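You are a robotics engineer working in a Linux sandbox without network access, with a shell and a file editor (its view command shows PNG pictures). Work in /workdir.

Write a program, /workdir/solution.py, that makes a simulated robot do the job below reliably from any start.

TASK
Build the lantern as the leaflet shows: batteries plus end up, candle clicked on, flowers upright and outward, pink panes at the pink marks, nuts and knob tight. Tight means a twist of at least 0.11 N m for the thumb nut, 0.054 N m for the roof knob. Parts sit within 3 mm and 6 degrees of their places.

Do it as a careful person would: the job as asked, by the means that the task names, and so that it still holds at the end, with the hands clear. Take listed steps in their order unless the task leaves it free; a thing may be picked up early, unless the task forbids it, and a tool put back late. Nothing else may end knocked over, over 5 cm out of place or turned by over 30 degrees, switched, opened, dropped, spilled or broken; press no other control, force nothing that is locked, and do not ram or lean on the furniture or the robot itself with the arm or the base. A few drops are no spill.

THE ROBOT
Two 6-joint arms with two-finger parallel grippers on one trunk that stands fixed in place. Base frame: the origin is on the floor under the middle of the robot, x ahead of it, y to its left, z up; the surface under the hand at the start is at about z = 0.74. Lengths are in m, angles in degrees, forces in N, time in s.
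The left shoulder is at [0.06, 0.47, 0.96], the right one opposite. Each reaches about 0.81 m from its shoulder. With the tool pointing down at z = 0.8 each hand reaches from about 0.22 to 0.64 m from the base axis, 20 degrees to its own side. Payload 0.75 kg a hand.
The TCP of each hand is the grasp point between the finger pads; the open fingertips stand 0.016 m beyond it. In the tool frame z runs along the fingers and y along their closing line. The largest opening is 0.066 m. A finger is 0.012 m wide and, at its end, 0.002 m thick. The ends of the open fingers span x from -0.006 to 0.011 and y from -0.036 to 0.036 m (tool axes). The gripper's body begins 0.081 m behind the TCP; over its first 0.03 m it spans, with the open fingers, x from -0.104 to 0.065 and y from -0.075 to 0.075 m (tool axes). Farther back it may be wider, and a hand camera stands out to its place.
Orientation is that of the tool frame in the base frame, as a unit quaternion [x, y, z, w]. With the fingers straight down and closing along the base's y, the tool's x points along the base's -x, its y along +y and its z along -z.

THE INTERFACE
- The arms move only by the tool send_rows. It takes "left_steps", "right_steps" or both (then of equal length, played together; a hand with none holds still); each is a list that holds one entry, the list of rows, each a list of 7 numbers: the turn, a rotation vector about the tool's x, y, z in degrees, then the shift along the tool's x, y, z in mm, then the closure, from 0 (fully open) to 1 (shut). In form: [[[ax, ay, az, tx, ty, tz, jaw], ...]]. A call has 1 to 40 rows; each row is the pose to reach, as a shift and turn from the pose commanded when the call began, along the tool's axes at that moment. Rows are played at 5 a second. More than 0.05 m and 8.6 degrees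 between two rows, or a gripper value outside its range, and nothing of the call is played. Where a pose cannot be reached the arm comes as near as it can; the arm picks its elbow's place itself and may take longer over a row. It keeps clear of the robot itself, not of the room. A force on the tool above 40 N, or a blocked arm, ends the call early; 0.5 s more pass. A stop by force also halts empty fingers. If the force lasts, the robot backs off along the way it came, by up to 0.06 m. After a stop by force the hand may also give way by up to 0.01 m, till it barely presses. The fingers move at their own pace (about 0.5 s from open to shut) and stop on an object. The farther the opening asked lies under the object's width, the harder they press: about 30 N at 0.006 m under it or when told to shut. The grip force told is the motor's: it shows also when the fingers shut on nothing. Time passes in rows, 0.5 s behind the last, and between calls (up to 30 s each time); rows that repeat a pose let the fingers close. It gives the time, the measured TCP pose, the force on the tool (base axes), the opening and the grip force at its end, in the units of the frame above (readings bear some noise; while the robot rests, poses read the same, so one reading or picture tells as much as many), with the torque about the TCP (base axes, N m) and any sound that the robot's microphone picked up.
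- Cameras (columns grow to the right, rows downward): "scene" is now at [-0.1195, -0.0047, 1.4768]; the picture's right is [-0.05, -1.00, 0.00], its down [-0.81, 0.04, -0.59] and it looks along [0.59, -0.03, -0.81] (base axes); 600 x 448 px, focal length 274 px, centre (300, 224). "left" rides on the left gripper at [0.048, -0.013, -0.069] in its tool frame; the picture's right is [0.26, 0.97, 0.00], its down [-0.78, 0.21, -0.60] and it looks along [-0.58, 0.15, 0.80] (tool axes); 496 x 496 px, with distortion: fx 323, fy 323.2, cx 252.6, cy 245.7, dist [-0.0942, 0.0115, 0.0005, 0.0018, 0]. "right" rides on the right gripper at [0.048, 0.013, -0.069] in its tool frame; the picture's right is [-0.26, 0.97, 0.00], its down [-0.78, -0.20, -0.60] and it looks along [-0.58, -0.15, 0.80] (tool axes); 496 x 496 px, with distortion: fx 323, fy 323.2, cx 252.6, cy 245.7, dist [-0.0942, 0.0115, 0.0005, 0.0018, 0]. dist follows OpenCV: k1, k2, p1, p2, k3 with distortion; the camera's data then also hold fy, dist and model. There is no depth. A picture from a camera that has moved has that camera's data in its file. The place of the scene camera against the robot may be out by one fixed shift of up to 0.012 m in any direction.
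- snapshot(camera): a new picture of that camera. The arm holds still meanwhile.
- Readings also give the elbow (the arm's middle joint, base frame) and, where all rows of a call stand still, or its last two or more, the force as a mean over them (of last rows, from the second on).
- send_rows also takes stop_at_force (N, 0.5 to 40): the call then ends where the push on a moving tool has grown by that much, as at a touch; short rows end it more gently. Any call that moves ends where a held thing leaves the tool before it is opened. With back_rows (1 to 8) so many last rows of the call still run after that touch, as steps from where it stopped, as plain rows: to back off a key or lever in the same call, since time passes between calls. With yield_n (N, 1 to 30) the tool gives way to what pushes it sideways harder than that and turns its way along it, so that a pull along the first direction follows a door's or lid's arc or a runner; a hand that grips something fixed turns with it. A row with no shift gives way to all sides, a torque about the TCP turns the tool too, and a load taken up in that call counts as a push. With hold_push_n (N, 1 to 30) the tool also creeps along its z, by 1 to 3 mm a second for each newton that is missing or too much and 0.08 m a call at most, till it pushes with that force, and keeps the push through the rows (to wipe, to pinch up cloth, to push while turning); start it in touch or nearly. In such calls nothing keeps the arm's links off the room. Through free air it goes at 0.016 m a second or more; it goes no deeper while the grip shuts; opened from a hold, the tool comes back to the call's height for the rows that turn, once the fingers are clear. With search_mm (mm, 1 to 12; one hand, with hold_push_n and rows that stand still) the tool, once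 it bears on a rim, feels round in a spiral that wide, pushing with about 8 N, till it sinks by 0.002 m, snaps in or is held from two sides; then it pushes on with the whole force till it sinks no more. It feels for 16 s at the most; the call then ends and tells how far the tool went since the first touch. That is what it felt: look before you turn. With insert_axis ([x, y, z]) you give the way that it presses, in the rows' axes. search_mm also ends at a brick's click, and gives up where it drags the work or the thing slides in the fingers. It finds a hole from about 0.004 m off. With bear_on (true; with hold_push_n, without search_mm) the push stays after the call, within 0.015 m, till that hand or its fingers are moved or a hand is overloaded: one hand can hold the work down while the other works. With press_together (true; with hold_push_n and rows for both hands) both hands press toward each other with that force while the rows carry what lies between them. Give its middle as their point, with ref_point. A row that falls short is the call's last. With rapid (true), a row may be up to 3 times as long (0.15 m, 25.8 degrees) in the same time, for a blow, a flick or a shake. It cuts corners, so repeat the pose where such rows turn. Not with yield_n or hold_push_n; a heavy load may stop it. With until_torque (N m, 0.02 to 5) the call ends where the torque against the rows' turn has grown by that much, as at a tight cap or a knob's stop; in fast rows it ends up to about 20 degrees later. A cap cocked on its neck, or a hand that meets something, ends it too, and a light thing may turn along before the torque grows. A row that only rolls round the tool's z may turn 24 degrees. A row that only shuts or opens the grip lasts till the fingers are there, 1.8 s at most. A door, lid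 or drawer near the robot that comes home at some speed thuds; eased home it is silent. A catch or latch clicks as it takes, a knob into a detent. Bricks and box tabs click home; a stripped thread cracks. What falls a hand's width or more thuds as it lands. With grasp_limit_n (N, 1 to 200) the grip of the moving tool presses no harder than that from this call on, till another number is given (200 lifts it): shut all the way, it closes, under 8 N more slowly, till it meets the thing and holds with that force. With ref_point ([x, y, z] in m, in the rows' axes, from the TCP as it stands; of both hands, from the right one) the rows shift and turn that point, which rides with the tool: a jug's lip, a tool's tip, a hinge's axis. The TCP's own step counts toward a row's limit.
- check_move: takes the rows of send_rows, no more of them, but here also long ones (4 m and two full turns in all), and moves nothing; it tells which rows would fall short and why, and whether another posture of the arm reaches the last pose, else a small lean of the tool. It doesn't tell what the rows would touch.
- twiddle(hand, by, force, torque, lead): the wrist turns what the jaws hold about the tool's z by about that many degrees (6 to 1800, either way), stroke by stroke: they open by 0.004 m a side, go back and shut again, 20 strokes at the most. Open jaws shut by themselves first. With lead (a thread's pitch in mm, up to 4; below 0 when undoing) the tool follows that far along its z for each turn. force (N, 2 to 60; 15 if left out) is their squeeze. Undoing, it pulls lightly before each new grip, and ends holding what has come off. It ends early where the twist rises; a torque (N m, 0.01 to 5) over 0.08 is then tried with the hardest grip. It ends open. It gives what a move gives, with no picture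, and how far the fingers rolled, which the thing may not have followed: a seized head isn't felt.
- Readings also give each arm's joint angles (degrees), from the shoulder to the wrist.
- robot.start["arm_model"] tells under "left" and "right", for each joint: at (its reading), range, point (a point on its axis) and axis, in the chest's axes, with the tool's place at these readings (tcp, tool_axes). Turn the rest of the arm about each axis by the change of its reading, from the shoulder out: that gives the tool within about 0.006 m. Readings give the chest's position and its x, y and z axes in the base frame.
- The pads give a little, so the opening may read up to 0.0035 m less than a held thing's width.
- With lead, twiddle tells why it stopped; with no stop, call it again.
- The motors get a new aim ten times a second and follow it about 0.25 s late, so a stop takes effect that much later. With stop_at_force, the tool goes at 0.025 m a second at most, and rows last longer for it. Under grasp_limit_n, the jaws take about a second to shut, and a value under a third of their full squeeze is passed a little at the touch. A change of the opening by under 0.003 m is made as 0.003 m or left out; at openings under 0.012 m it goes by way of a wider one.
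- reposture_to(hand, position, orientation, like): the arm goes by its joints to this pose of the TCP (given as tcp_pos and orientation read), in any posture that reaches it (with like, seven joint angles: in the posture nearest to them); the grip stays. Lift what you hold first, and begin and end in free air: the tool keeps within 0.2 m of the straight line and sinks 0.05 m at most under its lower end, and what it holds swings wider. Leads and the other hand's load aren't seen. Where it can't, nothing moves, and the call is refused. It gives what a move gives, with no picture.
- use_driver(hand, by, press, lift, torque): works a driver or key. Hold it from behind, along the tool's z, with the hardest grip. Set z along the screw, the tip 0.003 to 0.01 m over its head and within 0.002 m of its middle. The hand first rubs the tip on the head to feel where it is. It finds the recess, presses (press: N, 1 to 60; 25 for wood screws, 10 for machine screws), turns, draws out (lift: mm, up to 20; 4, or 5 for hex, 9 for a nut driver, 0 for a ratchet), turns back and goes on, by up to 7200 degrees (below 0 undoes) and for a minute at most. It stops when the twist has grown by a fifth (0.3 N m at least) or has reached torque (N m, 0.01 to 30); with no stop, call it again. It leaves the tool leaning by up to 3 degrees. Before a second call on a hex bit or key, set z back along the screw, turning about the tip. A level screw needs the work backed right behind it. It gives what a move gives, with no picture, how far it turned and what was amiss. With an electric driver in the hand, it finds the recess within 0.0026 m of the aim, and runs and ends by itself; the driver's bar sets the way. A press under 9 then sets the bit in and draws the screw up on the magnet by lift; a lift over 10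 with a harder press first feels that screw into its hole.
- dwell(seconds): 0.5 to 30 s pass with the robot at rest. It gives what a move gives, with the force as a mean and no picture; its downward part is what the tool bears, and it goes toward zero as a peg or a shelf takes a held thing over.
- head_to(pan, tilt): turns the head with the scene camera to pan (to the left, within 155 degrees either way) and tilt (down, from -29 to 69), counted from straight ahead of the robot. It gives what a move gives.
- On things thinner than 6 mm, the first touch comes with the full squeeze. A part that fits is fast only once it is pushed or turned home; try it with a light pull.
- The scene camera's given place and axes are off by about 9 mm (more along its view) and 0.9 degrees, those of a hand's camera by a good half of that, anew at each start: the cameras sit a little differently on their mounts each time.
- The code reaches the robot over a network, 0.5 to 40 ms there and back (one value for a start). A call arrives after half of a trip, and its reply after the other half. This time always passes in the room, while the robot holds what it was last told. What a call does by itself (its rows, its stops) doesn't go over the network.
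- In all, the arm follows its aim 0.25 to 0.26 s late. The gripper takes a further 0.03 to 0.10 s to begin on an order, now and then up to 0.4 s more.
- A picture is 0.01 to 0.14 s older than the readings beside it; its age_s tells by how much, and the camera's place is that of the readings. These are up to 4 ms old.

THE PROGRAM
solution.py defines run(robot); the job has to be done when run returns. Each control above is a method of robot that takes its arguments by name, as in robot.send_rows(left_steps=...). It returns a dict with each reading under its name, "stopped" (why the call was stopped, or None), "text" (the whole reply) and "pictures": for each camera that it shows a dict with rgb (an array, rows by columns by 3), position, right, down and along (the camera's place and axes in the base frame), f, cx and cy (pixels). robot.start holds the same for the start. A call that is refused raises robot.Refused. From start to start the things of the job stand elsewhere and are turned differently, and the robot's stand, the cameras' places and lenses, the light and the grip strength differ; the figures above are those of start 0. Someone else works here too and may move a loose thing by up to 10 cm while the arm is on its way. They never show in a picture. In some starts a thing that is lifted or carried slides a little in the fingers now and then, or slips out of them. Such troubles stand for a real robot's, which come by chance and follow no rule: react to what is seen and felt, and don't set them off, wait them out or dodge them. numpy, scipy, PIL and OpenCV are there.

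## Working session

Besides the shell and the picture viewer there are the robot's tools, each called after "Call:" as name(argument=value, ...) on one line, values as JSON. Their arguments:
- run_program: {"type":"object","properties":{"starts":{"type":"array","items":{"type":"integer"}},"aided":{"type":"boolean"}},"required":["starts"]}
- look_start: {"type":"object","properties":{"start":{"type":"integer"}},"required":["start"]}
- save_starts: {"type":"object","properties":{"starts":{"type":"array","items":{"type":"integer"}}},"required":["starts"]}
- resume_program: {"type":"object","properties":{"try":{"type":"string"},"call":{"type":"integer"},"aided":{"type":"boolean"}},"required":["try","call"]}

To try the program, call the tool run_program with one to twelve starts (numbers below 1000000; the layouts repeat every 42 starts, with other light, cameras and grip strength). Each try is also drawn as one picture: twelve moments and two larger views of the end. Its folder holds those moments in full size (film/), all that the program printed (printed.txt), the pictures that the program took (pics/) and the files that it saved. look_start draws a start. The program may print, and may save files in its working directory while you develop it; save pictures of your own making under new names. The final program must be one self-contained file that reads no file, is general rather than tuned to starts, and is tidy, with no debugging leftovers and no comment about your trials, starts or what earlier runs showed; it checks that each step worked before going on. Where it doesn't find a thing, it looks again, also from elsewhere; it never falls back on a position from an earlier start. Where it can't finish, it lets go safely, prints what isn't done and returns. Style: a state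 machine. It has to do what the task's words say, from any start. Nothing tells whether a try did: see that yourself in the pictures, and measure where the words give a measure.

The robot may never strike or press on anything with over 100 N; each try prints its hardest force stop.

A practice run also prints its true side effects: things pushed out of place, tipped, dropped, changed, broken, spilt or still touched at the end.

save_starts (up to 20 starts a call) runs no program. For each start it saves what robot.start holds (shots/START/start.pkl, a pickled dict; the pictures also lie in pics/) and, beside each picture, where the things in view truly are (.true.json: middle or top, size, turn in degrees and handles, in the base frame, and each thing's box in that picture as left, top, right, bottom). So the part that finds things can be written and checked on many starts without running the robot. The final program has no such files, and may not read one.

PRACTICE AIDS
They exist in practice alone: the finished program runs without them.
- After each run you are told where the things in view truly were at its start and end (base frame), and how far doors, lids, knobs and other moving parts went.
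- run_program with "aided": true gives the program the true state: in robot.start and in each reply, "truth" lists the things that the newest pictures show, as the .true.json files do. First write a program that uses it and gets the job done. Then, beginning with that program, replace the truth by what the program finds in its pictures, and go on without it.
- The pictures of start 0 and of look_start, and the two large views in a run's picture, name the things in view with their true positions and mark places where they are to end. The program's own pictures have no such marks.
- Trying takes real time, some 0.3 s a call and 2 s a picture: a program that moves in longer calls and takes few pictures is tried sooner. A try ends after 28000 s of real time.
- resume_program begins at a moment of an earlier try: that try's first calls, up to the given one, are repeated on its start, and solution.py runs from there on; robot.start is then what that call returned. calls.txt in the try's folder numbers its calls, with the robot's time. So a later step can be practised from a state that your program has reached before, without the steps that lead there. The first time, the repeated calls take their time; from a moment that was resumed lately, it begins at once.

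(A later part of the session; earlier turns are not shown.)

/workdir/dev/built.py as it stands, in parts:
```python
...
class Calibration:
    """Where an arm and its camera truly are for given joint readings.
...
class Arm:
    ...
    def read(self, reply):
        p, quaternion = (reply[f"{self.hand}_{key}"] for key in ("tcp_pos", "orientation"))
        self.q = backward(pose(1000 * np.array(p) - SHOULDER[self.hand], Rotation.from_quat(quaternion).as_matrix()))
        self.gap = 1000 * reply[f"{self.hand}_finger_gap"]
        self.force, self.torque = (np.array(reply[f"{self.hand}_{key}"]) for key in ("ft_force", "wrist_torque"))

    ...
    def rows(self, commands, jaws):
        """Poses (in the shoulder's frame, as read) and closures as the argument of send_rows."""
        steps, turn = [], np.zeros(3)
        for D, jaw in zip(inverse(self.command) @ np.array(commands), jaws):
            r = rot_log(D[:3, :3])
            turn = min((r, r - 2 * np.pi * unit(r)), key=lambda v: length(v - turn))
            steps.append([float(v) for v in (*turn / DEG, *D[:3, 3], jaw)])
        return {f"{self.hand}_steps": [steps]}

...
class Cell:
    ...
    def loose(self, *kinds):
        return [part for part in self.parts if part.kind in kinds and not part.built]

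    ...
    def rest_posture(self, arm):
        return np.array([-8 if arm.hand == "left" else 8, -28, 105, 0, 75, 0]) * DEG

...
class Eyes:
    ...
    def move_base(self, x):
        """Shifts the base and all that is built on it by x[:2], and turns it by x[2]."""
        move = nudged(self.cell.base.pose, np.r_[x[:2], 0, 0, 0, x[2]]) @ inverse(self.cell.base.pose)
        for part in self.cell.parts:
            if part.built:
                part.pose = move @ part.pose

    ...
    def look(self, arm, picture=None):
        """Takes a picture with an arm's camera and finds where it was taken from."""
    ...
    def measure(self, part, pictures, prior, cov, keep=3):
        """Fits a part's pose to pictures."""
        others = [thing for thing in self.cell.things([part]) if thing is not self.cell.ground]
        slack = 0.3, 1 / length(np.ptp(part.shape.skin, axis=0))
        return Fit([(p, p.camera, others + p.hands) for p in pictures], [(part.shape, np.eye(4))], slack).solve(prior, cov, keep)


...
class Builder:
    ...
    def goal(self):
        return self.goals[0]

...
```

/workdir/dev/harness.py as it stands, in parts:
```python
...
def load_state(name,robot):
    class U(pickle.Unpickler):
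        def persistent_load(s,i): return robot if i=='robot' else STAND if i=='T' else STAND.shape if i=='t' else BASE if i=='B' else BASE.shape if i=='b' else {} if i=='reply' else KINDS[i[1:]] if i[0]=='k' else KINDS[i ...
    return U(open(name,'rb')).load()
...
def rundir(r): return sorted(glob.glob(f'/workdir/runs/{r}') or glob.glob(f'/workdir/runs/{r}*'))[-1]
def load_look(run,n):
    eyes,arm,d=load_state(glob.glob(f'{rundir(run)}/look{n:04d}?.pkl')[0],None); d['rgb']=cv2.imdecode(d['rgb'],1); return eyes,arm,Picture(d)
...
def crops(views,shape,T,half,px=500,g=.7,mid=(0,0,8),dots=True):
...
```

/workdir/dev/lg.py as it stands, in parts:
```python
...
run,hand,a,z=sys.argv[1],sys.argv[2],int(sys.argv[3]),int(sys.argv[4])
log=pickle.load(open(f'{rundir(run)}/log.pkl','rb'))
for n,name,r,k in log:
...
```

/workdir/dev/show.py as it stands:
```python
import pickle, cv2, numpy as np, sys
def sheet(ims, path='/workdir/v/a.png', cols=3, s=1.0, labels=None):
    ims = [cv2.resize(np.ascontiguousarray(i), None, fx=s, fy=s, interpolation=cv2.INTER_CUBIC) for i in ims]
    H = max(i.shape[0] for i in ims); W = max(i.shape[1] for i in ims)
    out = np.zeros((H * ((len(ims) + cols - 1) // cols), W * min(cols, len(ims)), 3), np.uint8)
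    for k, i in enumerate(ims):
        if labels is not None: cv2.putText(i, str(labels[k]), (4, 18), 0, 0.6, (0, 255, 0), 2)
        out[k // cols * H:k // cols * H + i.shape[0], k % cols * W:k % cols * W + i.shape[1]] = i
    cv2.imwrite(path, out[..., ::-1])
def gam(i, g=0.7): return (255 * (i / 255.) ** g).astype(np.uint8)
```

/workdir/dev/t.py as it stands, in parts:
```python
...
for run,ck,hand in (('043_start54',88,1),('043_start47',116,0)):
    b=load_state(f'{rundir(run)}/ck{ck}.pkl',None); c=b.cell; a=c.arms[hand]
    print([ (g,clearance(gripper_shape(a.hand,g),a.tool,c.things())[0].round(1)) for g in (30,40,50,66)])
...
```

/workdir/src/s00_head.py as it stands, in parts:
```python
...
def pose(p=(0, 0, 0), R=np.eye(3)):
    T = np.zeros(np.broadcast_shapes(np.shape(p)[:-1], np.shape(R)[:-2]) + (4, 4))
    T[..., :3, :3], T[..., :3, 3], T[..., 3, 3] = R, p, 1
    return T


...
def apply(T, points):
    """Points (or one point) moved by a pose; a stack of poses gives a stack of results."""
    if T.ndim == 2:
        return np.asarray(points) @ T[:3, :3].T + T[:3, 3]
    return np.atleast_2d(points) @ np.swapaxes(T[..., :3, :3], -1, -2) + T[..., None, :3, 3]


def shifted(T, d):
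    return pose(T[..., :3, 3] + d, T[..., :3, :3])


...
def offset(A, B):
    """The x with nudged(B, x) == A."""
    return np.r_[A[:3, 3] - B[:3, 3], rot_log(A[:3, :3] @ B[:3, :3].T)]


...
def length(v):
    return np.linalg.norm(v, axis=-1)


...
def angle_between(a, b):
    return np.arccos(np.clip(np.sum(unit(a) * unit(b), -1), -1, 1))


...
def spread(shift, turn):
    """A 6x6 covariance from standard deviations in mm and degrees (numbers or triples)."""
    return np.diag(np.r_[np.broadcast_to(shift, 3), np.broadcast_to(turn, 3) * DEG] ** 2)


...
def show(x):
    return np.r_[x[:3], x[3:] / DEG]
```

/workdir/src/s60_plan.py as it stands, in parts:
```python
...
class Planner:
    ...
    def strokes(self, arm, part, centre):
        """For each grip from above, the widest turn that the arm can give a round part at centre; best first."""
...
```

```bash
cd /workdir/dev; cat > strokes.py <<'EOF'
from harness import *
run,ck,a,b=sys.argv[1],int(sys.argv[2]),int(sys.argv[3]),int(sys.argv[4])
log=pickle.load(open(f'{rundir(run)}/log.pkl','rb'))
looks=sorted(glob.glob(f'{rundir(run)}/look*.pkl'))
ns=[int(l[-9:-5]) for l in looks]
B=load_state(f'{rundir(run)}/ck{ck}.pkl',None)
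last=None
for n,name,r,k in log:
    if not a<=n<=b or name!='send_rows': continue
    m=min([x for x in ns if x>n])
    if m!=last:
        m0=max([x for x in ns if x<n]); 
        eyes,_,_=load_state(glob.glob(f'{rundir(run)}/look{m:04d}?.pkl')[0],None); cell=eyes.cell; last=m
        nut=min([p for p in cell.parts if p.kind in(NUT,KNOB) and p.pose is not None],key=lambda p:length(p.pose[:3,3]-B.part.pose[:3,3])+100*(not p.built)+100*(p.pose[2,3]<130))
        print('--- nut',nut.pose[:3,3],'base',show(offset(cell.base.pose,np.eye(4)))[[0,1,5]])
    hand='left' if 'left_steps' in k else 'right'; arm=cell.arms[HANDS.index(hand)]; arm.read(r)
    rows=k[hand+'_steps'][0]; T=arm.tool
    d=apply(T,PAD)-nut.pose[:3,3]
    print(n,hand[0],len(rows),'jaw %.2f gap %.1f'%(rows[-1][6],arm.gap),'pad-nut',d,'ydir %.0f'%(np.arctan2(T[1,1],T[0,1])/DEG),'F',arm.force,'q',arm.q/DEG)
EOF
python strokes.py 043_start83 1447 1455 1500
```

```text
--- nut [-38.28  34.35 147.7 ] base [ 10.14 -18.13  -1.42]
1458 r 10 jaw 0.49 gap 33.3 pad-nut [-2.32 -0.77 13.22] ydir 75 F [0.5 0.7 1.8] q [ 57.74  51.44  43.03 -37.54  75.51  84.29]
--- nut [-38.13  34.17 147.58] base [  9.56 -18.04  -1.18]
1461 r 18 jaw 0.49 gap 33.3 pad-nut [-3.2  -2.92  8.74] ydir 176 F [-8.5 -4.8 -0.4] q [ 36.84  39.56  66.45  39.61  51.92 -63.1 ]
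1462 r 3 jaw 1.00 gap 21.8 pad-nut [-0.75 -3.27  9.26] ydir 176 F [-5.1 -3.7  1. ] q [ 36.7   39.65  66.25  39.6   51.69 -63.1 ]
1463 r 16 jaw 1.00 gap 21.8 pad-nut [-6.57  4.47  9.17] ydir 76 F [-4.6 -7.4 -0.5] q [ 58.41  51.75  43.38 -38.01  74.93  84.26]
1464 r 2 jaw 0.49 gap 34.0 pad-nut [-6.18  2.95  8.86] ydir 76 F [-1.5 -0.3  0.9] q [ 58.29  51.54  43.79 -37.95  74.83  84.22]
1465 r 18 jaw 0.49 gap 34.0 pad-nut [-2.87 -2.01  8.75] ydir 176 F [-8.3 -6.   0.3] q [ 36.93  39.64  66.3   39.48  51.77 -62.96]
1466 r 3 jaw 1.00 gap 22.1 pad-nut [-3.61 -1.63  8.42] ydir 176 F [-8.3 -7.  -0.4] q [ 36.94  39.8   66.03  39.51  52.19 -63.14]
1467 r 16 jaw 1.00 gap 21.8 pad-nut [-9.77  6.04  8.26] ydir 76 F [-5.5 -8.6  0.1] q [ 58.73  51.27  44.47 -38.09  74.32  84.64]
1468 r 2 jaw 0.49 gap 33.7 pad-nut [-6.16  1.11  6.59] ydir 75 F [-4.7 -7.5 -0.8] q [ 58.28  51.56  44.27 -38.27  74.83  84.82]
1469 r 18 jaw 0.49 gap 33.7 pad-nut [-2.41 -1.77  8.64] ydir 176 F [-7.9 -5.7 -0.1] q [ 36.86  39.76  66.19  39.74  51.8  -62.89]
1470 r 3 jaw 1.00 gap 21.8 pad-nut [-5.14  0.74  8.73] ydir 176 F [-8.9 -5.8 -0.2] q [ 37.17  39.74  66.26  39.94  51.79 -63.31]
1471 r 16 jaw 1.00 gap 21.8 pad-nut [-12.97   8.91   8.54] ydir 77 F [-5.2 -6.7 -0.1] q [ 59.09  51.02  44.86 -38.03  74.    84.78]
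1472 r 2 jaw 0.49 gap 34.0 pad-nut [-6.79  1.79  6.06] ydir 75 F [ -6.  -10.6  -1.3] q [ 58.3   51.74  43.91 -37.98  75.04  84.64]
--- nut [-45.26  41.86 146.6 ] base [  0.56 -12.11  -3.43]
1475 r 16 jaw 0.49 gap 33.7 pad-nut [-2.85 -1.59  8.31] ydir 176 F [-7.4 -6.8  0.6] q [ 38.16  39.68  66.39  38.87  51.08 -61.63]
1476 r 3 jaw 1.00 gap 22.1 pad-nut [-1.05 -1.46  9.12] ydir 176 F [-3.8 -2.8 -0.3] q [ 37.94  39.7   66.47  39.66  50.74 -62.63]
1477 r 16 jaw 1.00 gap 21.8 pad-nut [-4.3   0.69  8.97] ydir 75 F [-4.3 -9.8  0.1] q [ 59.1   52.33  42.56 -38.23  75.73  85.  ]
1478 r 2 jaw 0.49 gap 34.0 pad-nut [-5.17  0.13  6.15] ydir 75 F [-1.1 -0.9  0.6] q [ 59.13  53.06  41.55 -38.    76.71  84.67]
1479 r 18 jaw 0.49 gap 34.0 pad-nut [-1.52 -2.46  7.93] ydir 176 F [-8.6 -6.4 -0.3] q [ 38.05  39.61  66.64  38.95  50.67 -61.7 ]
1480 r 3 jaw 1.00 gap 22.4 pad-nut [-3.62  0.18  8.39] ydir 176 F [-3.3 -3.4  1.7] q [ 38.18  39.86  66.23  39.52  51.16 -62.17]
1481 r 16 jaw 1.00 gap 21.8 pad-nut [-6.53  3.39  8.65] ydir 76 F [ -5.4 -10.4   0.1] q [ 59.37  52.58  42.07 -38.05  75.93  84.84]
1482 r 2 jaw 0.49 gap 34.0 pad-nut [-6.93  2.01  7.57] ydir 75 F [ -7.2 -11.4  -0.3] q [ 59.41  52.74  42.   -38.22  76.38  85.04]
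1483 r 18 jaw 0.49 gap 34.0 pad-nut [-1.66 -2.25  8.51] ydir 176 F [-8.6 -6.4 -0.5] q [ 37.99  39.72  66.36  39.13  51.07 -61.84]
1484 r 3 jaw 1.00 gap 22.1 pad-nut [-4.4   0.02  8.69] ydir 176 F [-7.9 -6.6  0.7] q [ 38.29  39.79  66.15  39.04  51.37 -61.79]
1485 r 16 jaw 1.00 gap 21.8 pad-nut [-10.35   7.08   8.61] ydir 77 F [-4.  -7.4 -1.2] q [ 59.78  52.25  42.65 -37.87  75.37  84.75]
1486 r 2 jaw 0.49 gap 34.0 pad-nut [-5.77  0.38  6.53] ydir 75 F [ -7.4 -13.1  -0.9] q [ 59.14  52.73  42.07 -37.86  76.36  84.72]
--- nut [-51.29  47.86 145.95] base [-6.35 -6.85 -4.51]
1489 r 16 jaw 0.49 gap 34.0 pad-nut [-2.24 -2.14  7.99] ydir 176 F [-7.5 -6.2 -0.5] q [ 38.93  39.41  67.24  39.3   49.91 -61.79]
1490 r 3 jaw 1.00 gap 22.4 pad-nut [-0.96 -1.65  7.87] ydir 176 F [-1.8 -2.2  1.7] q [ 38.85  39.82  66.51  39.22  50.39 -61.68]
1491 r 16 jaw 1.00 gap 21.8 pad-nut [-4.62  1.79  8.  ] ydir 76 F [ -4.5 -10.2  -0.2] q [ 59.94  53.46  40.59 -37.94  76.88  84.85]
1492 r 2 jaw 0.49 gap 34.0 pad-nut [-5.04  0.05  6.51] ydir 75 F [-4.3 -9.  -0.5] q [ 59.94  53.9   40.01 -37.99  77.77  84.87]
1493 r 18 jaw 0.49 gap 34.0 pad-nut [-2.23 -2.16  9.08] ydir 176 F [-8.8 -6.1  0.5] q [ 38.94  39.4   67.    39.06  50.19 -61.41]
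1494 r 3 jaw 1.00 gap 22.4 pad-nut [-2.11 -1.88  9.09] ydir 176 F [-7.6 -6.2  0.3] q [ 39.    39.43  66.9   38.88  50.17 -61.25]
1495 r 16 jaw 1.00 gap 21.8 pad-nut [-7.8   4.57  9.1 ] ydir 76 F [ -5.1 -10.   -0.2] q [ 60.33  53.13  41.06 -38.03  76.56  85.06]
1496 r 2 jaw 0.49 gap 34.0 pad-nut [-6.53  1.36  7.7 ] ydir 75 F [-5.  -9.5 -0.4] q [ 60.08  53.33  40.86 -37.93  77.14  85.07]
1497 r 18 jaw 0.49 gap 34.0 pad-nut [-2.14 -2.36  8.39] ydir 176 F [-8.4 -6.4  0.5] q [ 38.93  39.4   67.13  39.1   50.04 -61.36]
1498 r 3 jaw 1.00 gap 22.4 pad-nut [-3.97 -0.99  8.26] ydir 176 F [-7.4 -5.9  0.6] q [ 39.1   39.52  66.89  39.06  50.42 -61.45]
1499 r 16 jaw 1.00 gap 21.8 pad-nut [-11.32   7.89   8.09] ydir 76 F [-6.2 -9.4 -0.7] q [ 60.77  53.31  40.89 -38.01  76.6   85.1 ]
1500 r 2 jaw 0.49 gap 33.7 pad-nut [-4.32  1.1   8.2 ] ydir 75 F [-2.2 -4.3  0.4] q [ 59.88  53.38  40.7  -37.94  76.9   85.04]
```

```bash
cd /workdir/runs; ls 043_start83/*.png 043_start83/*.txt 043_start83/*.json 2>/dev/null; ls 043_start83/film | head -20; cat /workdir/dev/plantest.py
```

```text
043_start83/calls.txt
043_start83/film.png
043_start83/printed.txt
00_0s.png
01_81s.png
02_189s.png
03_297s.png
04_580s.png
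05_895s.png
06_1233s.png
07_1686s.png
08_2301s.png
09_2689s.png
10_3147s.png
11_3567s.png
from harness import *
import s80_job
def layout(n):
    st,T=shot(n); rb=Rb(); rb.start=st; rb.n=0; b=Builder(rb); cell=b.cell; kit=kit_of(T); sc=Picture(st['pictures']['scene']); find_kit(sc)
    cell.lay_out(pose(kit),find_leaflet(sc))
    for a in cell.arms: a.q=a.aim=cell.rest_posture(a)
    for t in T:
        k=KINDS[t['name']]; p=next((p for p in cell.lost() if p.kind is k),None)
        if p:
            p.pose=true_pose(t,kit); c=np.array(t['centre'])*1e3-kit
            if 3<t['tilt']<60:
                h=np.pi if c[0]<-195 else 0 if c[0]>125 else np.sign(c[1])*np.pi/2; R=rot_z(h)@rot_y(t['tilt']*DEG)@rot_z(-h)@p.pose[:3,:3]; p.pose=pose(c-R[:,2]*t['size'][2]*500,R)
    return b
def hold(part,st):
    a=st.arm; a.partner.held=None if a.partner.held is part else a.partner.held
    a.held,a.width,a.gap,a.grip=part,st.width,st.width,inverse(st.tool)@st.part_pose
def simulate(b,last=99):
    cell=b.cell; out=[]; s80_job.note=lambda *a:None; state=b.choose; word=''; n=0
    while b.goals and n<last:
        t=time.time(); name=state.__name__
        try:
            if name=='choose':
                word=b.goal.kind.name[-4:]+':'
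                if not b.candidates(): p=cell.loose(b.goal.kind)[0]; p.pose,p.built=b.goal.pose,True; b.advance(); continue
                state=state()
            elif name=='inspect': state=b.plan
            elif name=='plan':
                state=state()
                if state.__name__=='pick' and isinstance(b.goal,Goal): word+=f'{b.planner.chain[0]:.1f}'
            elif name=='pick': hold(b.part,b.move); word+=b.move.arm.hand[0].upper()+(f'({b.move.cost:.0f})' if b.move.cost>4 else ''); state=b.plan
            elif name=='hand_over': hold(b.part,b.move[1]); word+='h'; state=b.plan
            elif name=='set_down':
                b.part.pose=b.move.part_pose; b.move.arm.held=None; word+=f's{b.part.middle.round().astype(int).tolist()}'.replace(' ',''); b.goal.done=True; state=b.plan
            elif name=='place':
                b.part.pose=b.goal.pose; b.part.built=b.goal.parent.kind is not STAND; b.move.arm.held=None; word+=(f'p({b.move.cost:.0f})' if b.move.cost>3.5 else '')+(f'd{b.goal.drop}' if b.goal.drop>24 else ''); state=b.advance
            elif name=='advance': out.append(word); n+=1; state=state()
        except Trouble as e:
            word+=f'FAIL{b.part.middle.round()}{e}'; out.append(word); n+=1
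            for a in cell.arms: a.held=None
            if isinstance(b.goal,Goal): b.part.pose,b.part.built=b.goal.pose,True
            state=b.advance()
        if time.time()-t>6: word+=f'<{time.time()-t:.0f}s>'
    return out
if __name__=='__main__':
  for n in map(int,sys.argv[1:]):
    b=layout(n); t0=time.time(); out=simulate(b)
    print(n,' '.join(out),f'{time.time()-t0:.0f}s',flush=True)
```

View /workdir/runs/043_start83/film.png

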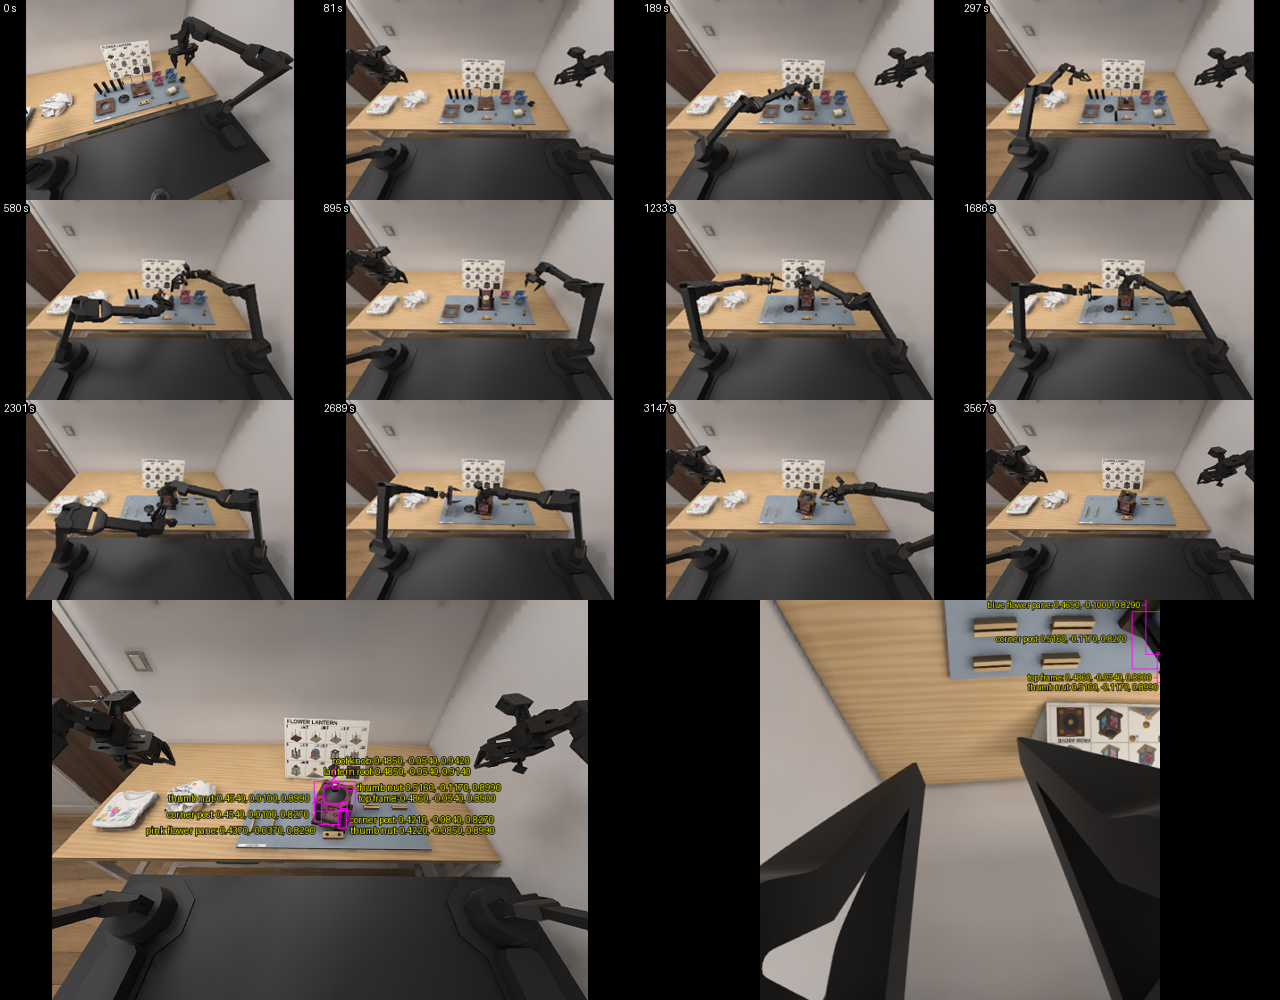

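```bash
cd /workdir/dev; cat > reachmap.py <<'EOF'
from harness import *
B=load_state(f'{rundir("043_start83")}/ck761.pkl',None); cell=B.cell
print(cell.kit[:3,3])
nuts=cell.loose(NUT); 
for a in cell.arms: a.q=a.aim=cell.rest_posture(a)
cell.fixed=cell.fixed[:2]
for y in (0,-25,-50,-100):
  for x in (400,430,455,480,505,530,540):
    for a in cell.arms: a.cal=Calibration(a.hand,pose((x,y,751)))
    B.eyes.move_base(offset(np.eye(4),cell.base.pose)[[0,1,5]])
    out=[]
    for r in RODS:
        s=[s for a in cell.arms for s in B.planner.strokes(a,B.part,np.array([*r,141.6]))[:1]]
        s=min(s,key=lambda s:s.cost) if s else None
        out.append(f'{s.arm.hand[0]}{s.angle/DEG:4.0f}/{angle_between(s.grip[:3,2],-UP)/DEG:2.0f}' if s else '   -    ')
    print(x,y,out,flush=True)
EOF
python reachmap.py
```

```text
[504.56 -52.7  751.  ]
400 0 ['l 150/10', 'r 150/10', 'l 150/ 0', 'r 150/ 0']
430 0 ['l 150/30', 'r 150/30', 'l 150/ 0', 'r 150/ 0']
455 0 ['l 135/40', 'r 135/40', 'l 150/ 0', 'r 150/ 0']
480 0 ['l 112/40', 'r 112/40', 'l 150/ 0', 'r 150/ 0']
505 0 ['l  97/40', 'r  97/40', 'l 150/10', 'r 150/10']
530 0 ['l  82/40', 'r  82/40', 'l 150/30', 'r 150/30']
540 0 ['l  75/40', 'r  75/40', 'l 135/30', 'r 135/30']
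400 -25 ['l 142/30', 'r 150/ 0', 'l 150/ 0', 'r 150/ 0']
430 -25 ['l 135/40', 'r 150/10', 'l 150/ 0', 'r 150/ 0']
455 -25 ['l 120/40', 'r 142/30', 'l 150/ 0', 'r 150/ 0']
480 -25 ['l 105/40', 'r 120/30', 'l 142/10', 'r 150/ 0']
505 -25 ['l  82/40', 'r 112/40', 'l 142/30', 'r 150/ 0']
530 -25 ['l  68/40', 'r  90/40', 'l 135/40', 'r 150/10']
540 -25 ['l  52/40', 'r  90/40', 'l 127/40', 'r 142/20']
400 -50 ['l 127/30', 'r 150/ 0', 'l 150/ 0', 'r 150/ 0']
430 -50 ['l 112/40', 'r 150/ 0', 'l 150/10', 'r 150/ 0']
455 -50 ['l 105/40', 'r 142/10', 'l 150/20', 'r 150/ 0']
480 -50 ['l  90/40', 'r 135/30', 'l 135/30', 'r 150/ 0']
505 -50 ['l  60/40', 'r 120/30', 'l 120/30', 'r 150/ 0']
530 -50 ['l  37/40', 'r 112/40', 'l 112/40', 'r 150/ 0']
540 -50 ['   -    ', 'r  97/40', 'l 112/40', 'r 150/10']
400 -100 ['r 150/10', 'r 150/ 0', 'r 150/ 0', 'r 150/ 0']
430 -100 ['r 150/30', 'r 150/ 0', 'r 150/ 0', 'r 150/ 0']
455 -100 ['r 135/40', 'r 150/ 0', 'r 150/ 0', 'r 150/ 0']
480 -100 ['r 112/40', 'r 150/10', 'r 150/ 0', 'r 150/ 0']
505 -100 ['r  97/40', 'r 142/20', 'r 150/10', 'r 150/ 0']
530 -100 ['r  82/40', 'r 135/40', 'r 150/30', 'r 150/ 0']
540 -100 ['r  75/40', 'r 127/40', 'r 135/30', 'r 150/ 0']
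```

```bash
cd /workdir/runs; grep -n -B16 -A14 -m1 "not seated" 043_start82/printed.txt | cut -c1-220; echo; for r in 043_start*; do echo $r; grep -A3 "verify corner" $r/printed.txt | grep "  seat " | cut -c1-150 | head -8; done
```

```text
210-[356] place corner post
211-  in hand [0.8  0.65] [ 0.34  0.15 -0.52 -0.05 -0.03 -0.04] wide [{'r': None, 'b': None}, {'r': 73, 'b': 73}] [0.79 0.64 0.01]
212-  hover miss [-0.5  -0.19  0.05] [ 0.25 -1.03  0.  ]
213-  entered [ 0.2   0.39 -5.22]
214-  down 114.3 [0.16 0.8  0.99]
215-  down 97.4 [0.26 1.03 0.89]
216-  down 80.5 [ 0.34  0.64 -0.12]
217-  down 63.6 [0.5  0.59 1.76]
218-  down 46.7 [0.66 0.34 1.55]
219-  down 29.8 [1.   0.19 2.66]
220-  down 12.9 [1.04 0.13 2.63]
221-  down -4.0 [ 1.83 -0.42  0.74]
222-[379] verify corner post
223-  seat (array([0.57, 0.51]), array([ 0.66, -0.15,  3.73,  0.13,  0.18,  0.27]))
224-  seat (array([0.44, 0.51]), array([ 0.33, -0.02,  5.26,  0.02, -0.09,  3.55]))
225-  seated [ 0.33 -0.02  5.26  0.02 -0.09  3.55] base [1.21 1.07 0.11]
226:Trouble: the corner post is not seated
227-[390] recover corner post
228-[390] choose corner post
229-  time 829 cpu 55
230-[390] inspect corner post
231-  seen [ 65. 210.  60.] [('post', 61, 48, 2, 0), ('post', 63, 49, 2, 0), ('post', 62, 50, 2, 0), ('post', 48, 63, 2, 0)]
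232-[396] plan corner post
233-  chain 3.26 place left 0.0
234-[396] pick corner post
235-  before grasp 0.97 56 [ 0.01 -0.    0.04  0.01  0.35  1.02]
236-  approach miss [-0.01 -1.72  0.58]
237-  gap 21.2 of 22.0
238-  in hand [0.77] [ 1.43 -0.28 -1.99 -2.63 -0.19 -0.09] wide [{'r': None, 'b': None}] [1.14 1.04 0.11]
239-[406] plan corner post
240-  chain 13.03 hand_over  0.0

043_start45
  seat (array([0.97, 0.83]), array([ 0.53, -0.02,  0.81, -0.01, -0.02, -0.52]))
  seat (array([0.57, 0.97]), array([ 0.36, -0.52, -0.34, -0.3 ,  0.09,  0.02]))
  seat (array([0.71, 0.7 ]), array([ 0.32, -0.11,  0.71,  0.13, -0.03, -0.06]))
  seat (array([0.52, 0.42]), array([0.6 , 0.14, 4.08, 0.25, 0.05, 1.  ]))
  seat (array([0.84, 0.73]), array([ 0.33, -0.03,  1.08, -0.03,  0.07,  0.17]))
043_start47
043_start51
  seat (array([0.57, 0.79]), array([ 0.57, -0.56,  2.19,  0.09,  0.07,  0.55]))
  seat (array([0.83, 0.65]), array([ 0.58, -0.31,  1.32, -0.11, -0.11,  0.62]))
  seat (array([0.73, 0.61]), array([ 0.83,  0.5 ,  1.85, -0.05,  0.12,  0.41]))
  seat (array([0.8 , 0.74]), array([ 0.25,  0.44,  1.02,  0.03,  0.13, -0.84]))
  seat (array([0.8, 0.8]), array([ 0.21, -0.41,  1.14, -0.03,  0.09, -0.13]))
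  seat (array([0.62, 0.75]), array([ 0.54, -0.28,  1.47,  0.01,  0.04, -0.32]))
043_start54
043_start73
  seat (array([0.77, 0.76]), array([ 0.83,  0.06,  0.4 ,  0.12, -0.21,  0.61]))
  seat (array([0.35, 0.7 ]), array([ 0.3 , -0.1 ,  2.06, -0.02, -0.  , -0.19]))
  seat (array([0.67, 0.85]), array([ 0.02,  0.15,  1.54,  0.08, -0.1 ,  0.8 ]))
  seat (array([0.66, 0.76]), array([-0.57, -0.05,  1.08, -0.06,  0.04, -0.47]))
  seat (array([0.77, 0.77]), array([-0.04, -0.37,  0.49, -0.01,  0.01,  0.23]))
043_start75
  seat (array([0.95, 0.76]), array([ 0.21, -0.13,  1.7 ,  0.19,  0.02, -0.5 ]))
  seat (array([0.69, 0.61]), array([ 0.21,  0.21,  2.45, -0.24,  0.  , -0.25]))
  seat (array([0.73, 0.64]), array([ 0.13,  0.3 ,  1.18, -0.03,  0.07, -0.92]))
  seat (array([0.56, 0.83]), array([ 0.1 , -0.6 ,  1.53,  0.03,  0.03, -0.11]))
  seat (array([0.84, 0.81]), array([ 0.21, -0.5 ,  0.68, -0.  ,  0.11, -0.24]))
043_start82
  seat (array([0.57, 0.51]), array([ 0.66, -0.15,  3.73,  0.13,  0.18,  0.27]))
  seat (array([0.44, 0.51]), array([ 0.33, -0.02,  5.26,  0.02, -0.09,  3.55]))
043_start83
  seat (array([0.76, 0.75]), array([ 0.55, -0.11,  1.22,  0.04,  0.03, -0.05]))
  seat (array([0.72, 0.98]), array([ 0.75,  0.12,  0.81, -0.09,  0.01, -0.04]))
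  seat (array([0.71, 0.78]), array([0.18, 0.04, 0.69, 0.03, 0.11, 0.2 ]))
  seat (array([0.49, 0.64]), array([ 0.64,  0.04,  2.06,  0.03, -0.04,  0.7 ]))
  seat (array([0.83, 0.69]), array([ 0.3 , -0.  ,  1.05, -0.1 ,  0.16,  0.18]))
```

```bash
cd /workdir/runs/043_start82; ls fit038* fit039*; cd /workdir/dev; python - <<'EOF'
from harness import *
import glob
fs=sorted(glob.glob(rundir('043_start82')+'/fit03[89]*'))
ims=[cv2.imread(f) for f in fs[:5]]
cv2.imwrite('/workdir/v/a.png',np.vstack([np.hstack([ims[0],ims[1]]),np.hstack([ims[2],ims[3]])]))
EOF
```

```text
fit0381_057.jpg
fit0390_058.jpg
fit0390_059.jpg
fit0390_060.jpg
fit0396_061.jpg
```

View /workdir/v/a.png

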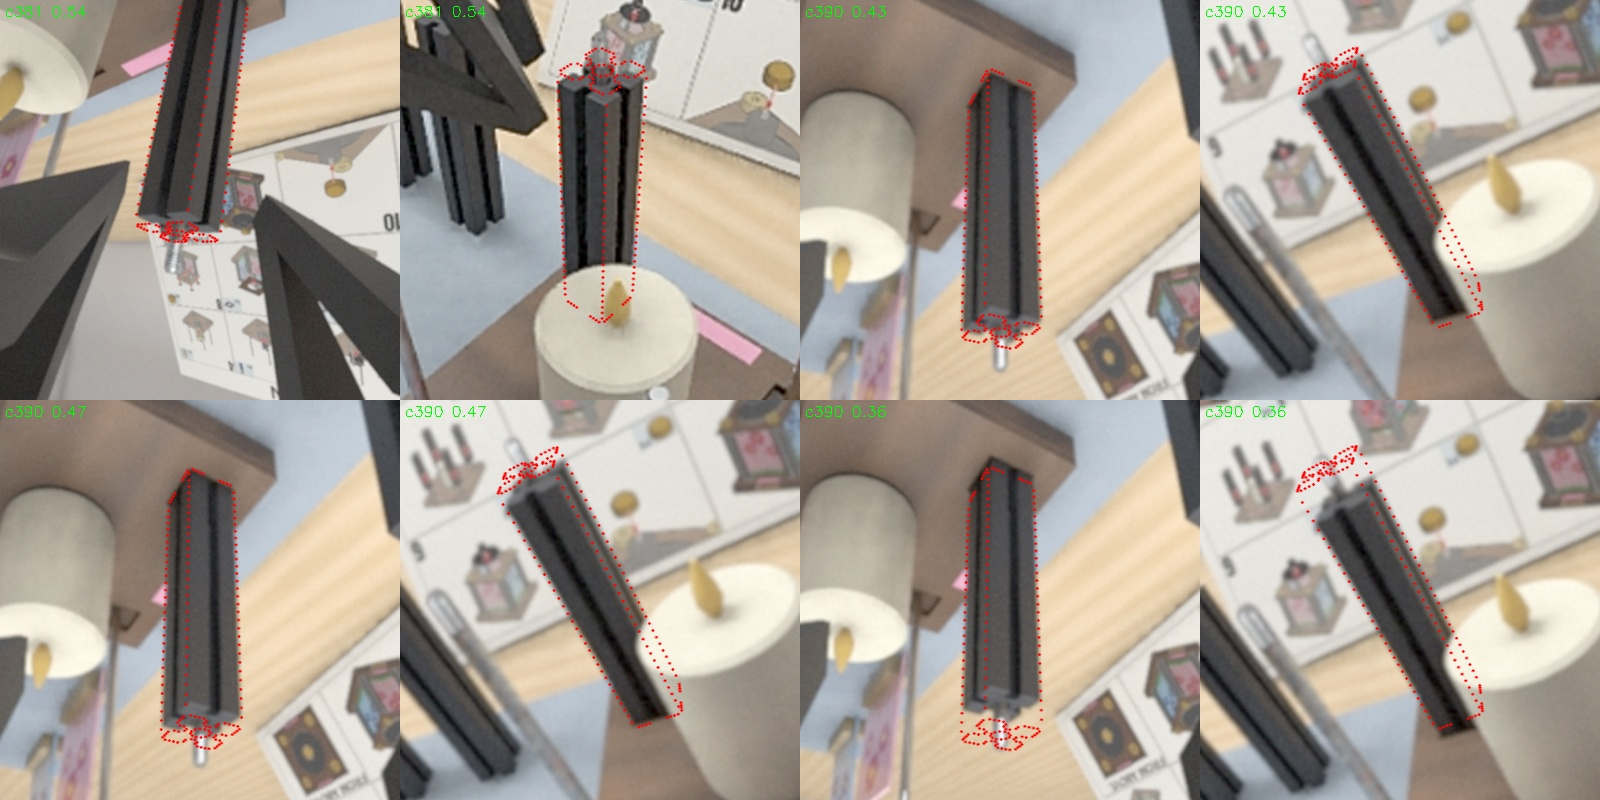

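```bash
cd /workdir/dev; ls ../runs/043_start82/look03[789]*; cat > seat.py <<'EOF'
from harness import *
run='043_start82'
B=load_state(f'{rundir(run)}/ck379.pkl',None)
for ns in ((379,380),(385,389)):
    pics=[]
    for n in ns:
        f=[x for x in glob.glob(f'{rundir(run)}/look*.pkl') if abs(int(x[-9:-5])-n)<=0 or int(x[-9:-5])==n+1]
        n=int(sorted(f)[0][-9:-5]) if ns[0]>380 else n+1
        eyes,arm,p=load_look(run,n); pics.append(eyes.look(arm,p)); print(n,p.shares)
    cell=eyes.cell; part=cell.parts[B.cell.parts.index(B.part)]
    G=cell.base.pose@B.goal.relative
    for h in (-3,-2,-1,0,1,2,3,4,5,6):
        m=eyes.measure(part,pics,shifted(G,h*UP),spread((1,1,.05),2),3)
        print(h,m.shares,m.count,round(m.merit,2),show(offset(m.pose,G)))
    m=eyes.measure(part,pics,shifted(G,0*UP),spread((1,1,.05),2),3)
    cv2.imwrite(f'/workdir/v/s{ns[0]}.png',np.hstack(crops(pics,part.shape,m.pose,28,400,mid=(0,0,118)))[...,::-1])
cv2.imwrite('/workdir/v/a.png',np.hstack([cv2.imread(f'/workdir/v/s{n}.png') for n in (379,385)]))
EOF
python seat.py
```

```text
../runs/043_start82/look0380l.pkl
../runs/043_start82/look0381r.pkl
../runs/043_start82/look0387l.pkl
../runs/043_start82/look0390l.pkl
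../runs/043_start82/look0393l.pkl
../runs/043_start82/look0396l.pkl
380 {'racks': None, 'base': np.float64(0.6377284353937257)}
381 {'racks': np.float64(0.7464290339776117), 'base': np.float64(0.7384236970530068)}
-3 [0.52 0.45] 251 0.48 [ 0.7  -0.26 -3.    0.09  0.19  0.26]
-2 [0.56 0.64] 252 0.59 [ 1.12 -0.43 -1.99 -0.02  0.06  0.26]
-1 [0.56 0.69] 255 0.61 [ 1.08 -0.43 -0.99 -0.04  0.03  0.28]
0 [0.56 0.8 ] 255 0.67 [ 0.9   0.12  0.01 -0.02  0.03  1.64]
1 [0.72 0.77] 259 0.73 [ 0.93 -0.35  1.01 -0.05  0.04  0.56]
2 [0.43 0.79] 260 0.6 [ 0.76 -0.16  2.   -0.04  0.03  1.09]
3 [0.58 0.47] 260 0.51 [ 0.86 -0.31  3.01  0.11  0.2   0.25]
4 [0.57 0.51] 261 0.53 [ 0.72 -0.22  4.    0.15  0.25  0.22]
5 [0.55 0.46] 264 0.49 [ 0.9  -0.38  5.01  0.09  0.23  0.22]
6 [0.55 0.48] 265 0.51 [ 0.8  -0.31  6.    0.1   0.18  0.28]Traceback (most recent call last):
  File "/workdir/dev/seat.py", line 8, in <module>
    n=int(sorted(f)[0][-9:-5]) if ns[0]>380 else n+1
          ~~~~~~~~~^^^
IndexError: list index out of range
```

View /workdir/v/a.png

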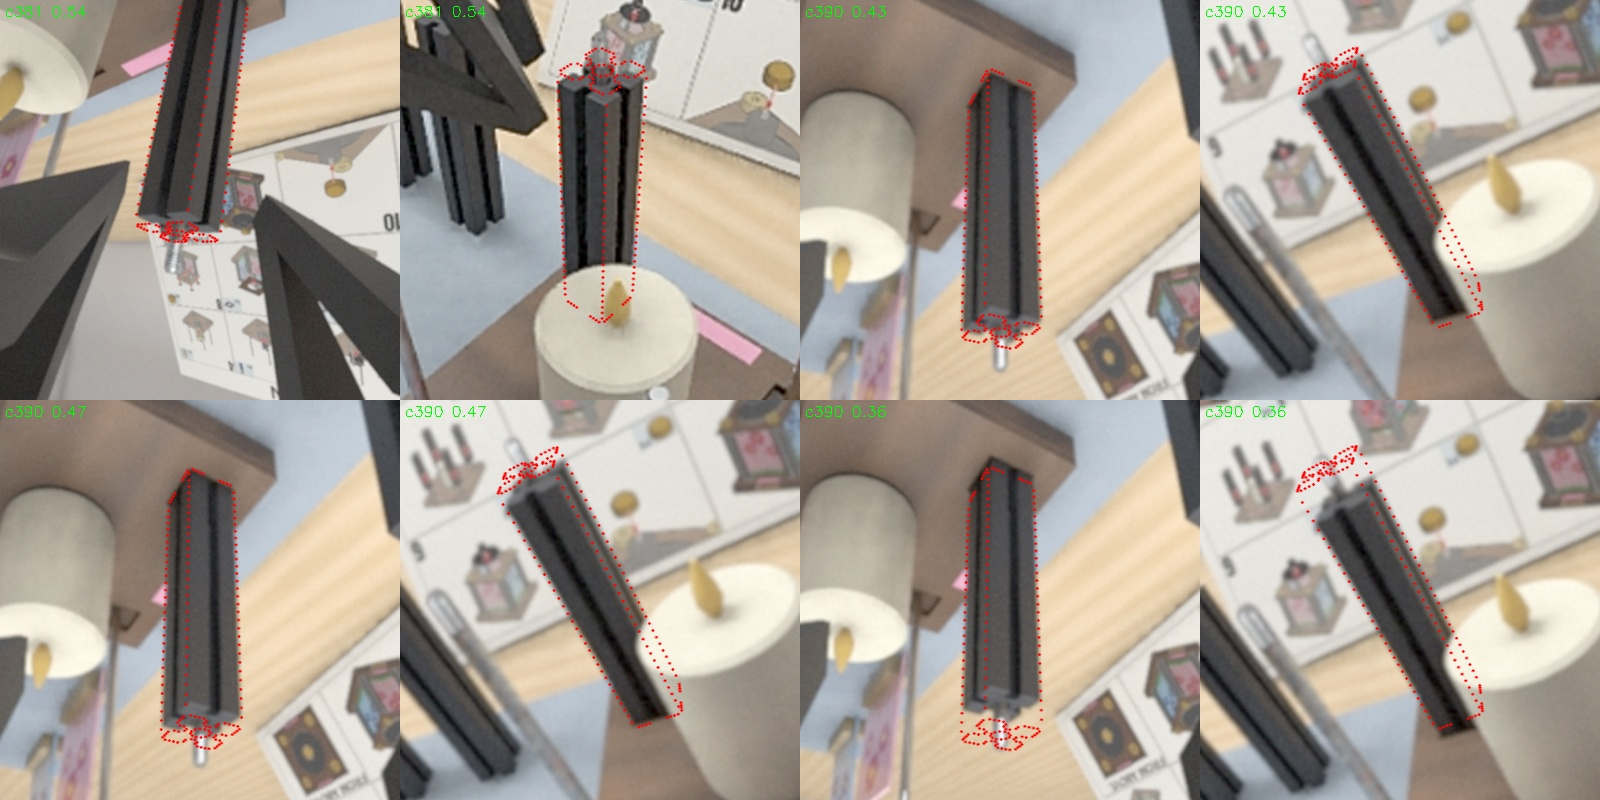

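```bash
cd /workdir/runs; python - <<'EOF'
import re,glob,collections
D=collections.defaultdict(list)
for f in sorted(glob.glob('043_start*/printed.txt')+glob.glob('042_start*/printed.txt')):
    k=None
    for l in open(f):
        m=re.match(r'\[\d+\] verify (.*)',l)
        if m: k=m.group(1)
        if l.startswith('  seated'):
            v=[float(x) for x in l[l.find('[')+1:l.find(']')].split()]
            D[k].append(v)
import numpy as np
np.set_printoptions(precision=1,suppress=True,linewidth=220)
for k,v in D.items():
    v=np.array(v); print(k,len(v),'z',np.sort(v[:,2]),'xy max',np.sort(np.hypot(v[:,0],v[:,1]))[-3:],'rot',np.sort(np.linalg.norm(v[:,3:],axis=1))[-3:])
EOF
tail -32 043_start73/printed.txt | cut -c1-200; ls 043_start73/ck1[45]*
```

```text
battery holder 12 z [0.1 0.1 0.3 0.3 0.3 0.3 0.3 0.4 0.4 0.4 0.4 0.5] xy max [0.9 0.9 1.3] rot [0.3 0.3 0.4]
battery 20 z [-1.1 -1.  -0.9 -0.9 -0.9 -0.8 -0.7 -0.7 -0.6 -0.6 -0.6 -0.5 -0.5 -0.5 -0.5 -0.4 -0.4 -0.4 -0.3 -0.3] xy max [1.2 1.3 1.4] rot [0.7 0.7 0.8]
candle 10 z [-0.7 -0.7 -0.6 -0.5 -0.5 -0.3 -0.3 -0.3 -0.2 -0.2] xy max [1.2 1.2 1.4] rot [0.5 0.6 0.8]
corner post 37 z [-0.3 -0.3  0.2  0.4  0.5  0.5  0.5  0.6  0.6  0.7  0.7  0.7  0.7  0.8  0.8  0.8  1.   1.1  1.1  1.1  1.1  1.1  1.2  1.2  1.2  1.3  1.3  1.3  1.4  1.4  1.5  1.5  1.5  1.5  1.7  2.   5.3] xy max [0.8 1.  1. ] rot [1.3 1.9 3.6]
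pink pane 17 z [-0.3 -0.2 -0.2 -0.1 -0.1 -0.   0.2  0.2  0.2  0.3  0.3  0.3  0.5  0.6  0.7  0.7  1.3] xy max [0.8 0.9 1. ] rot [0.5 0.6 0.7]
blue pane 17 z [-0.4 -0.2 -0.2 -0.1  0.2  0.3  0.4  0.4  0.6  0.6  0.7  0.8  0.8  0.8  0.8  1.1  1.4] xy max [0.9 0.9 1.1] rot [0.5 0.9 1. ]
top frame 10 z [0.  0.1 0.2 0.2 0.2 0.3 0.5 0.6 3.7 6.6] xy max [1.  1.  1.2] rot [0.5 0.7 3.2]
thumb nut 38 z [1.  1.1 1.1 1.1 1.2 1.2 1.2 1.3 1.3 5.9 5.9 5.9 6.  6.  6.1 6.1 6.1 6.1 6.1 6.2 6.2 6.2 6.2 6.2 6.3 6.3 6.4 6.4 6.4 6.5 6.5 6.7 6.7 6.7 6.7 6.7 6.8 6.9] xy max [1.4 1.6 1.8] rot [0.9 0.9 1.6]
roof 5 z [-0.3 -0.3 -0.1 -0.   0. ] xy max [0.7 0.8 0.9] rot [0.3 0.3 0.4]
roof knob 4 z [6.5 6.6 6.8 6.9] xy max [0.6 0.8 1.4] rot [0.7 1.  1.1]
[1512] recover roof knob
[1512] choose roof knob
  time 4824 cpu 147
[1512] inspect roof knob
  seen [ -19. -276.   13.] [('knob', 53, 96, 2, 89), ('knob', 53, 96, 2, 89), ('knob', 53, 92, 2, 89), ('knob', 50, 92, 2, 90)]
[1518] plan roof knob
Trouble: found no way to bring the roof knob to its place
[1518] recover roof knob
[1518] choose roof knob
  time 4832 cpu 149
[1518] inspect roof knob
  seen [ -19. -276.   13.] [('knob', 55, 97, 2, 90), ('knob', 54, 97, 2, 90), ('knob', 54, 97, 2, 90), ('knob', 40, 95, 1, 90)]
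[1524] plan roof knob
Trouble: found no way to bring the roof knob to its place
[1524] recover roof knob
[1524] choose roof knob
  time 4841 cpu 151
[1524] inspect roof knob
  seen [ -20. -276.   13.] [('knob', 50, 89, 2, 89), ('knob', 50, 92, 2, 89), ('knob', 48, 90, 2, 90), ('knob', 48, 90, 2, 90)]
[1530] plan roof knob
Trouble: found no way to bring the roof knob to its place
[1530] recover roof knob
[1530] choose roof knob
  time 4848 cpu 153
[1530] inspect roof knob
  seen [ -20. -276.   13.] [('knob', 53, 97, 2, 90), ('knob', 53, 97, 2, 90), ('knob', 53, 97, 2, 90), ('knob', 39, 95, 1, 90)]
[1536] plan roof knob
Trouble: found no way to bring the roof knob to its place
[1536] give_up roof knob
[1536] finish roof knob
Not done: roof knob
calls 1538 time 4858 cpu 155 MB 206 goals left 1
043_start73/ck1405.pkl
043_start73/ck1420.pkl
043_start73/ck1422.pkl
043_start73/ck1430.pkl
043_start73/ck144.pkl
043_start73/ck1441.pkl
043_start73/ck1449.pkl
043_start73/ck1455.pkl
043_start73/ck1464.pkl
043_start73/ck1466.pkl
043_start73/ck1475.pkl
043_start73/ck1494.pkl
043_start73/ck1500.pkl
043_start73/ck1506.pkl
043_start73/ck1512.pkl
043_start73/ck1518.pkl
043_start73/ck1524.pkl
043_start73/ck1530.pkl
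043_start73/ck1536.pkl
```

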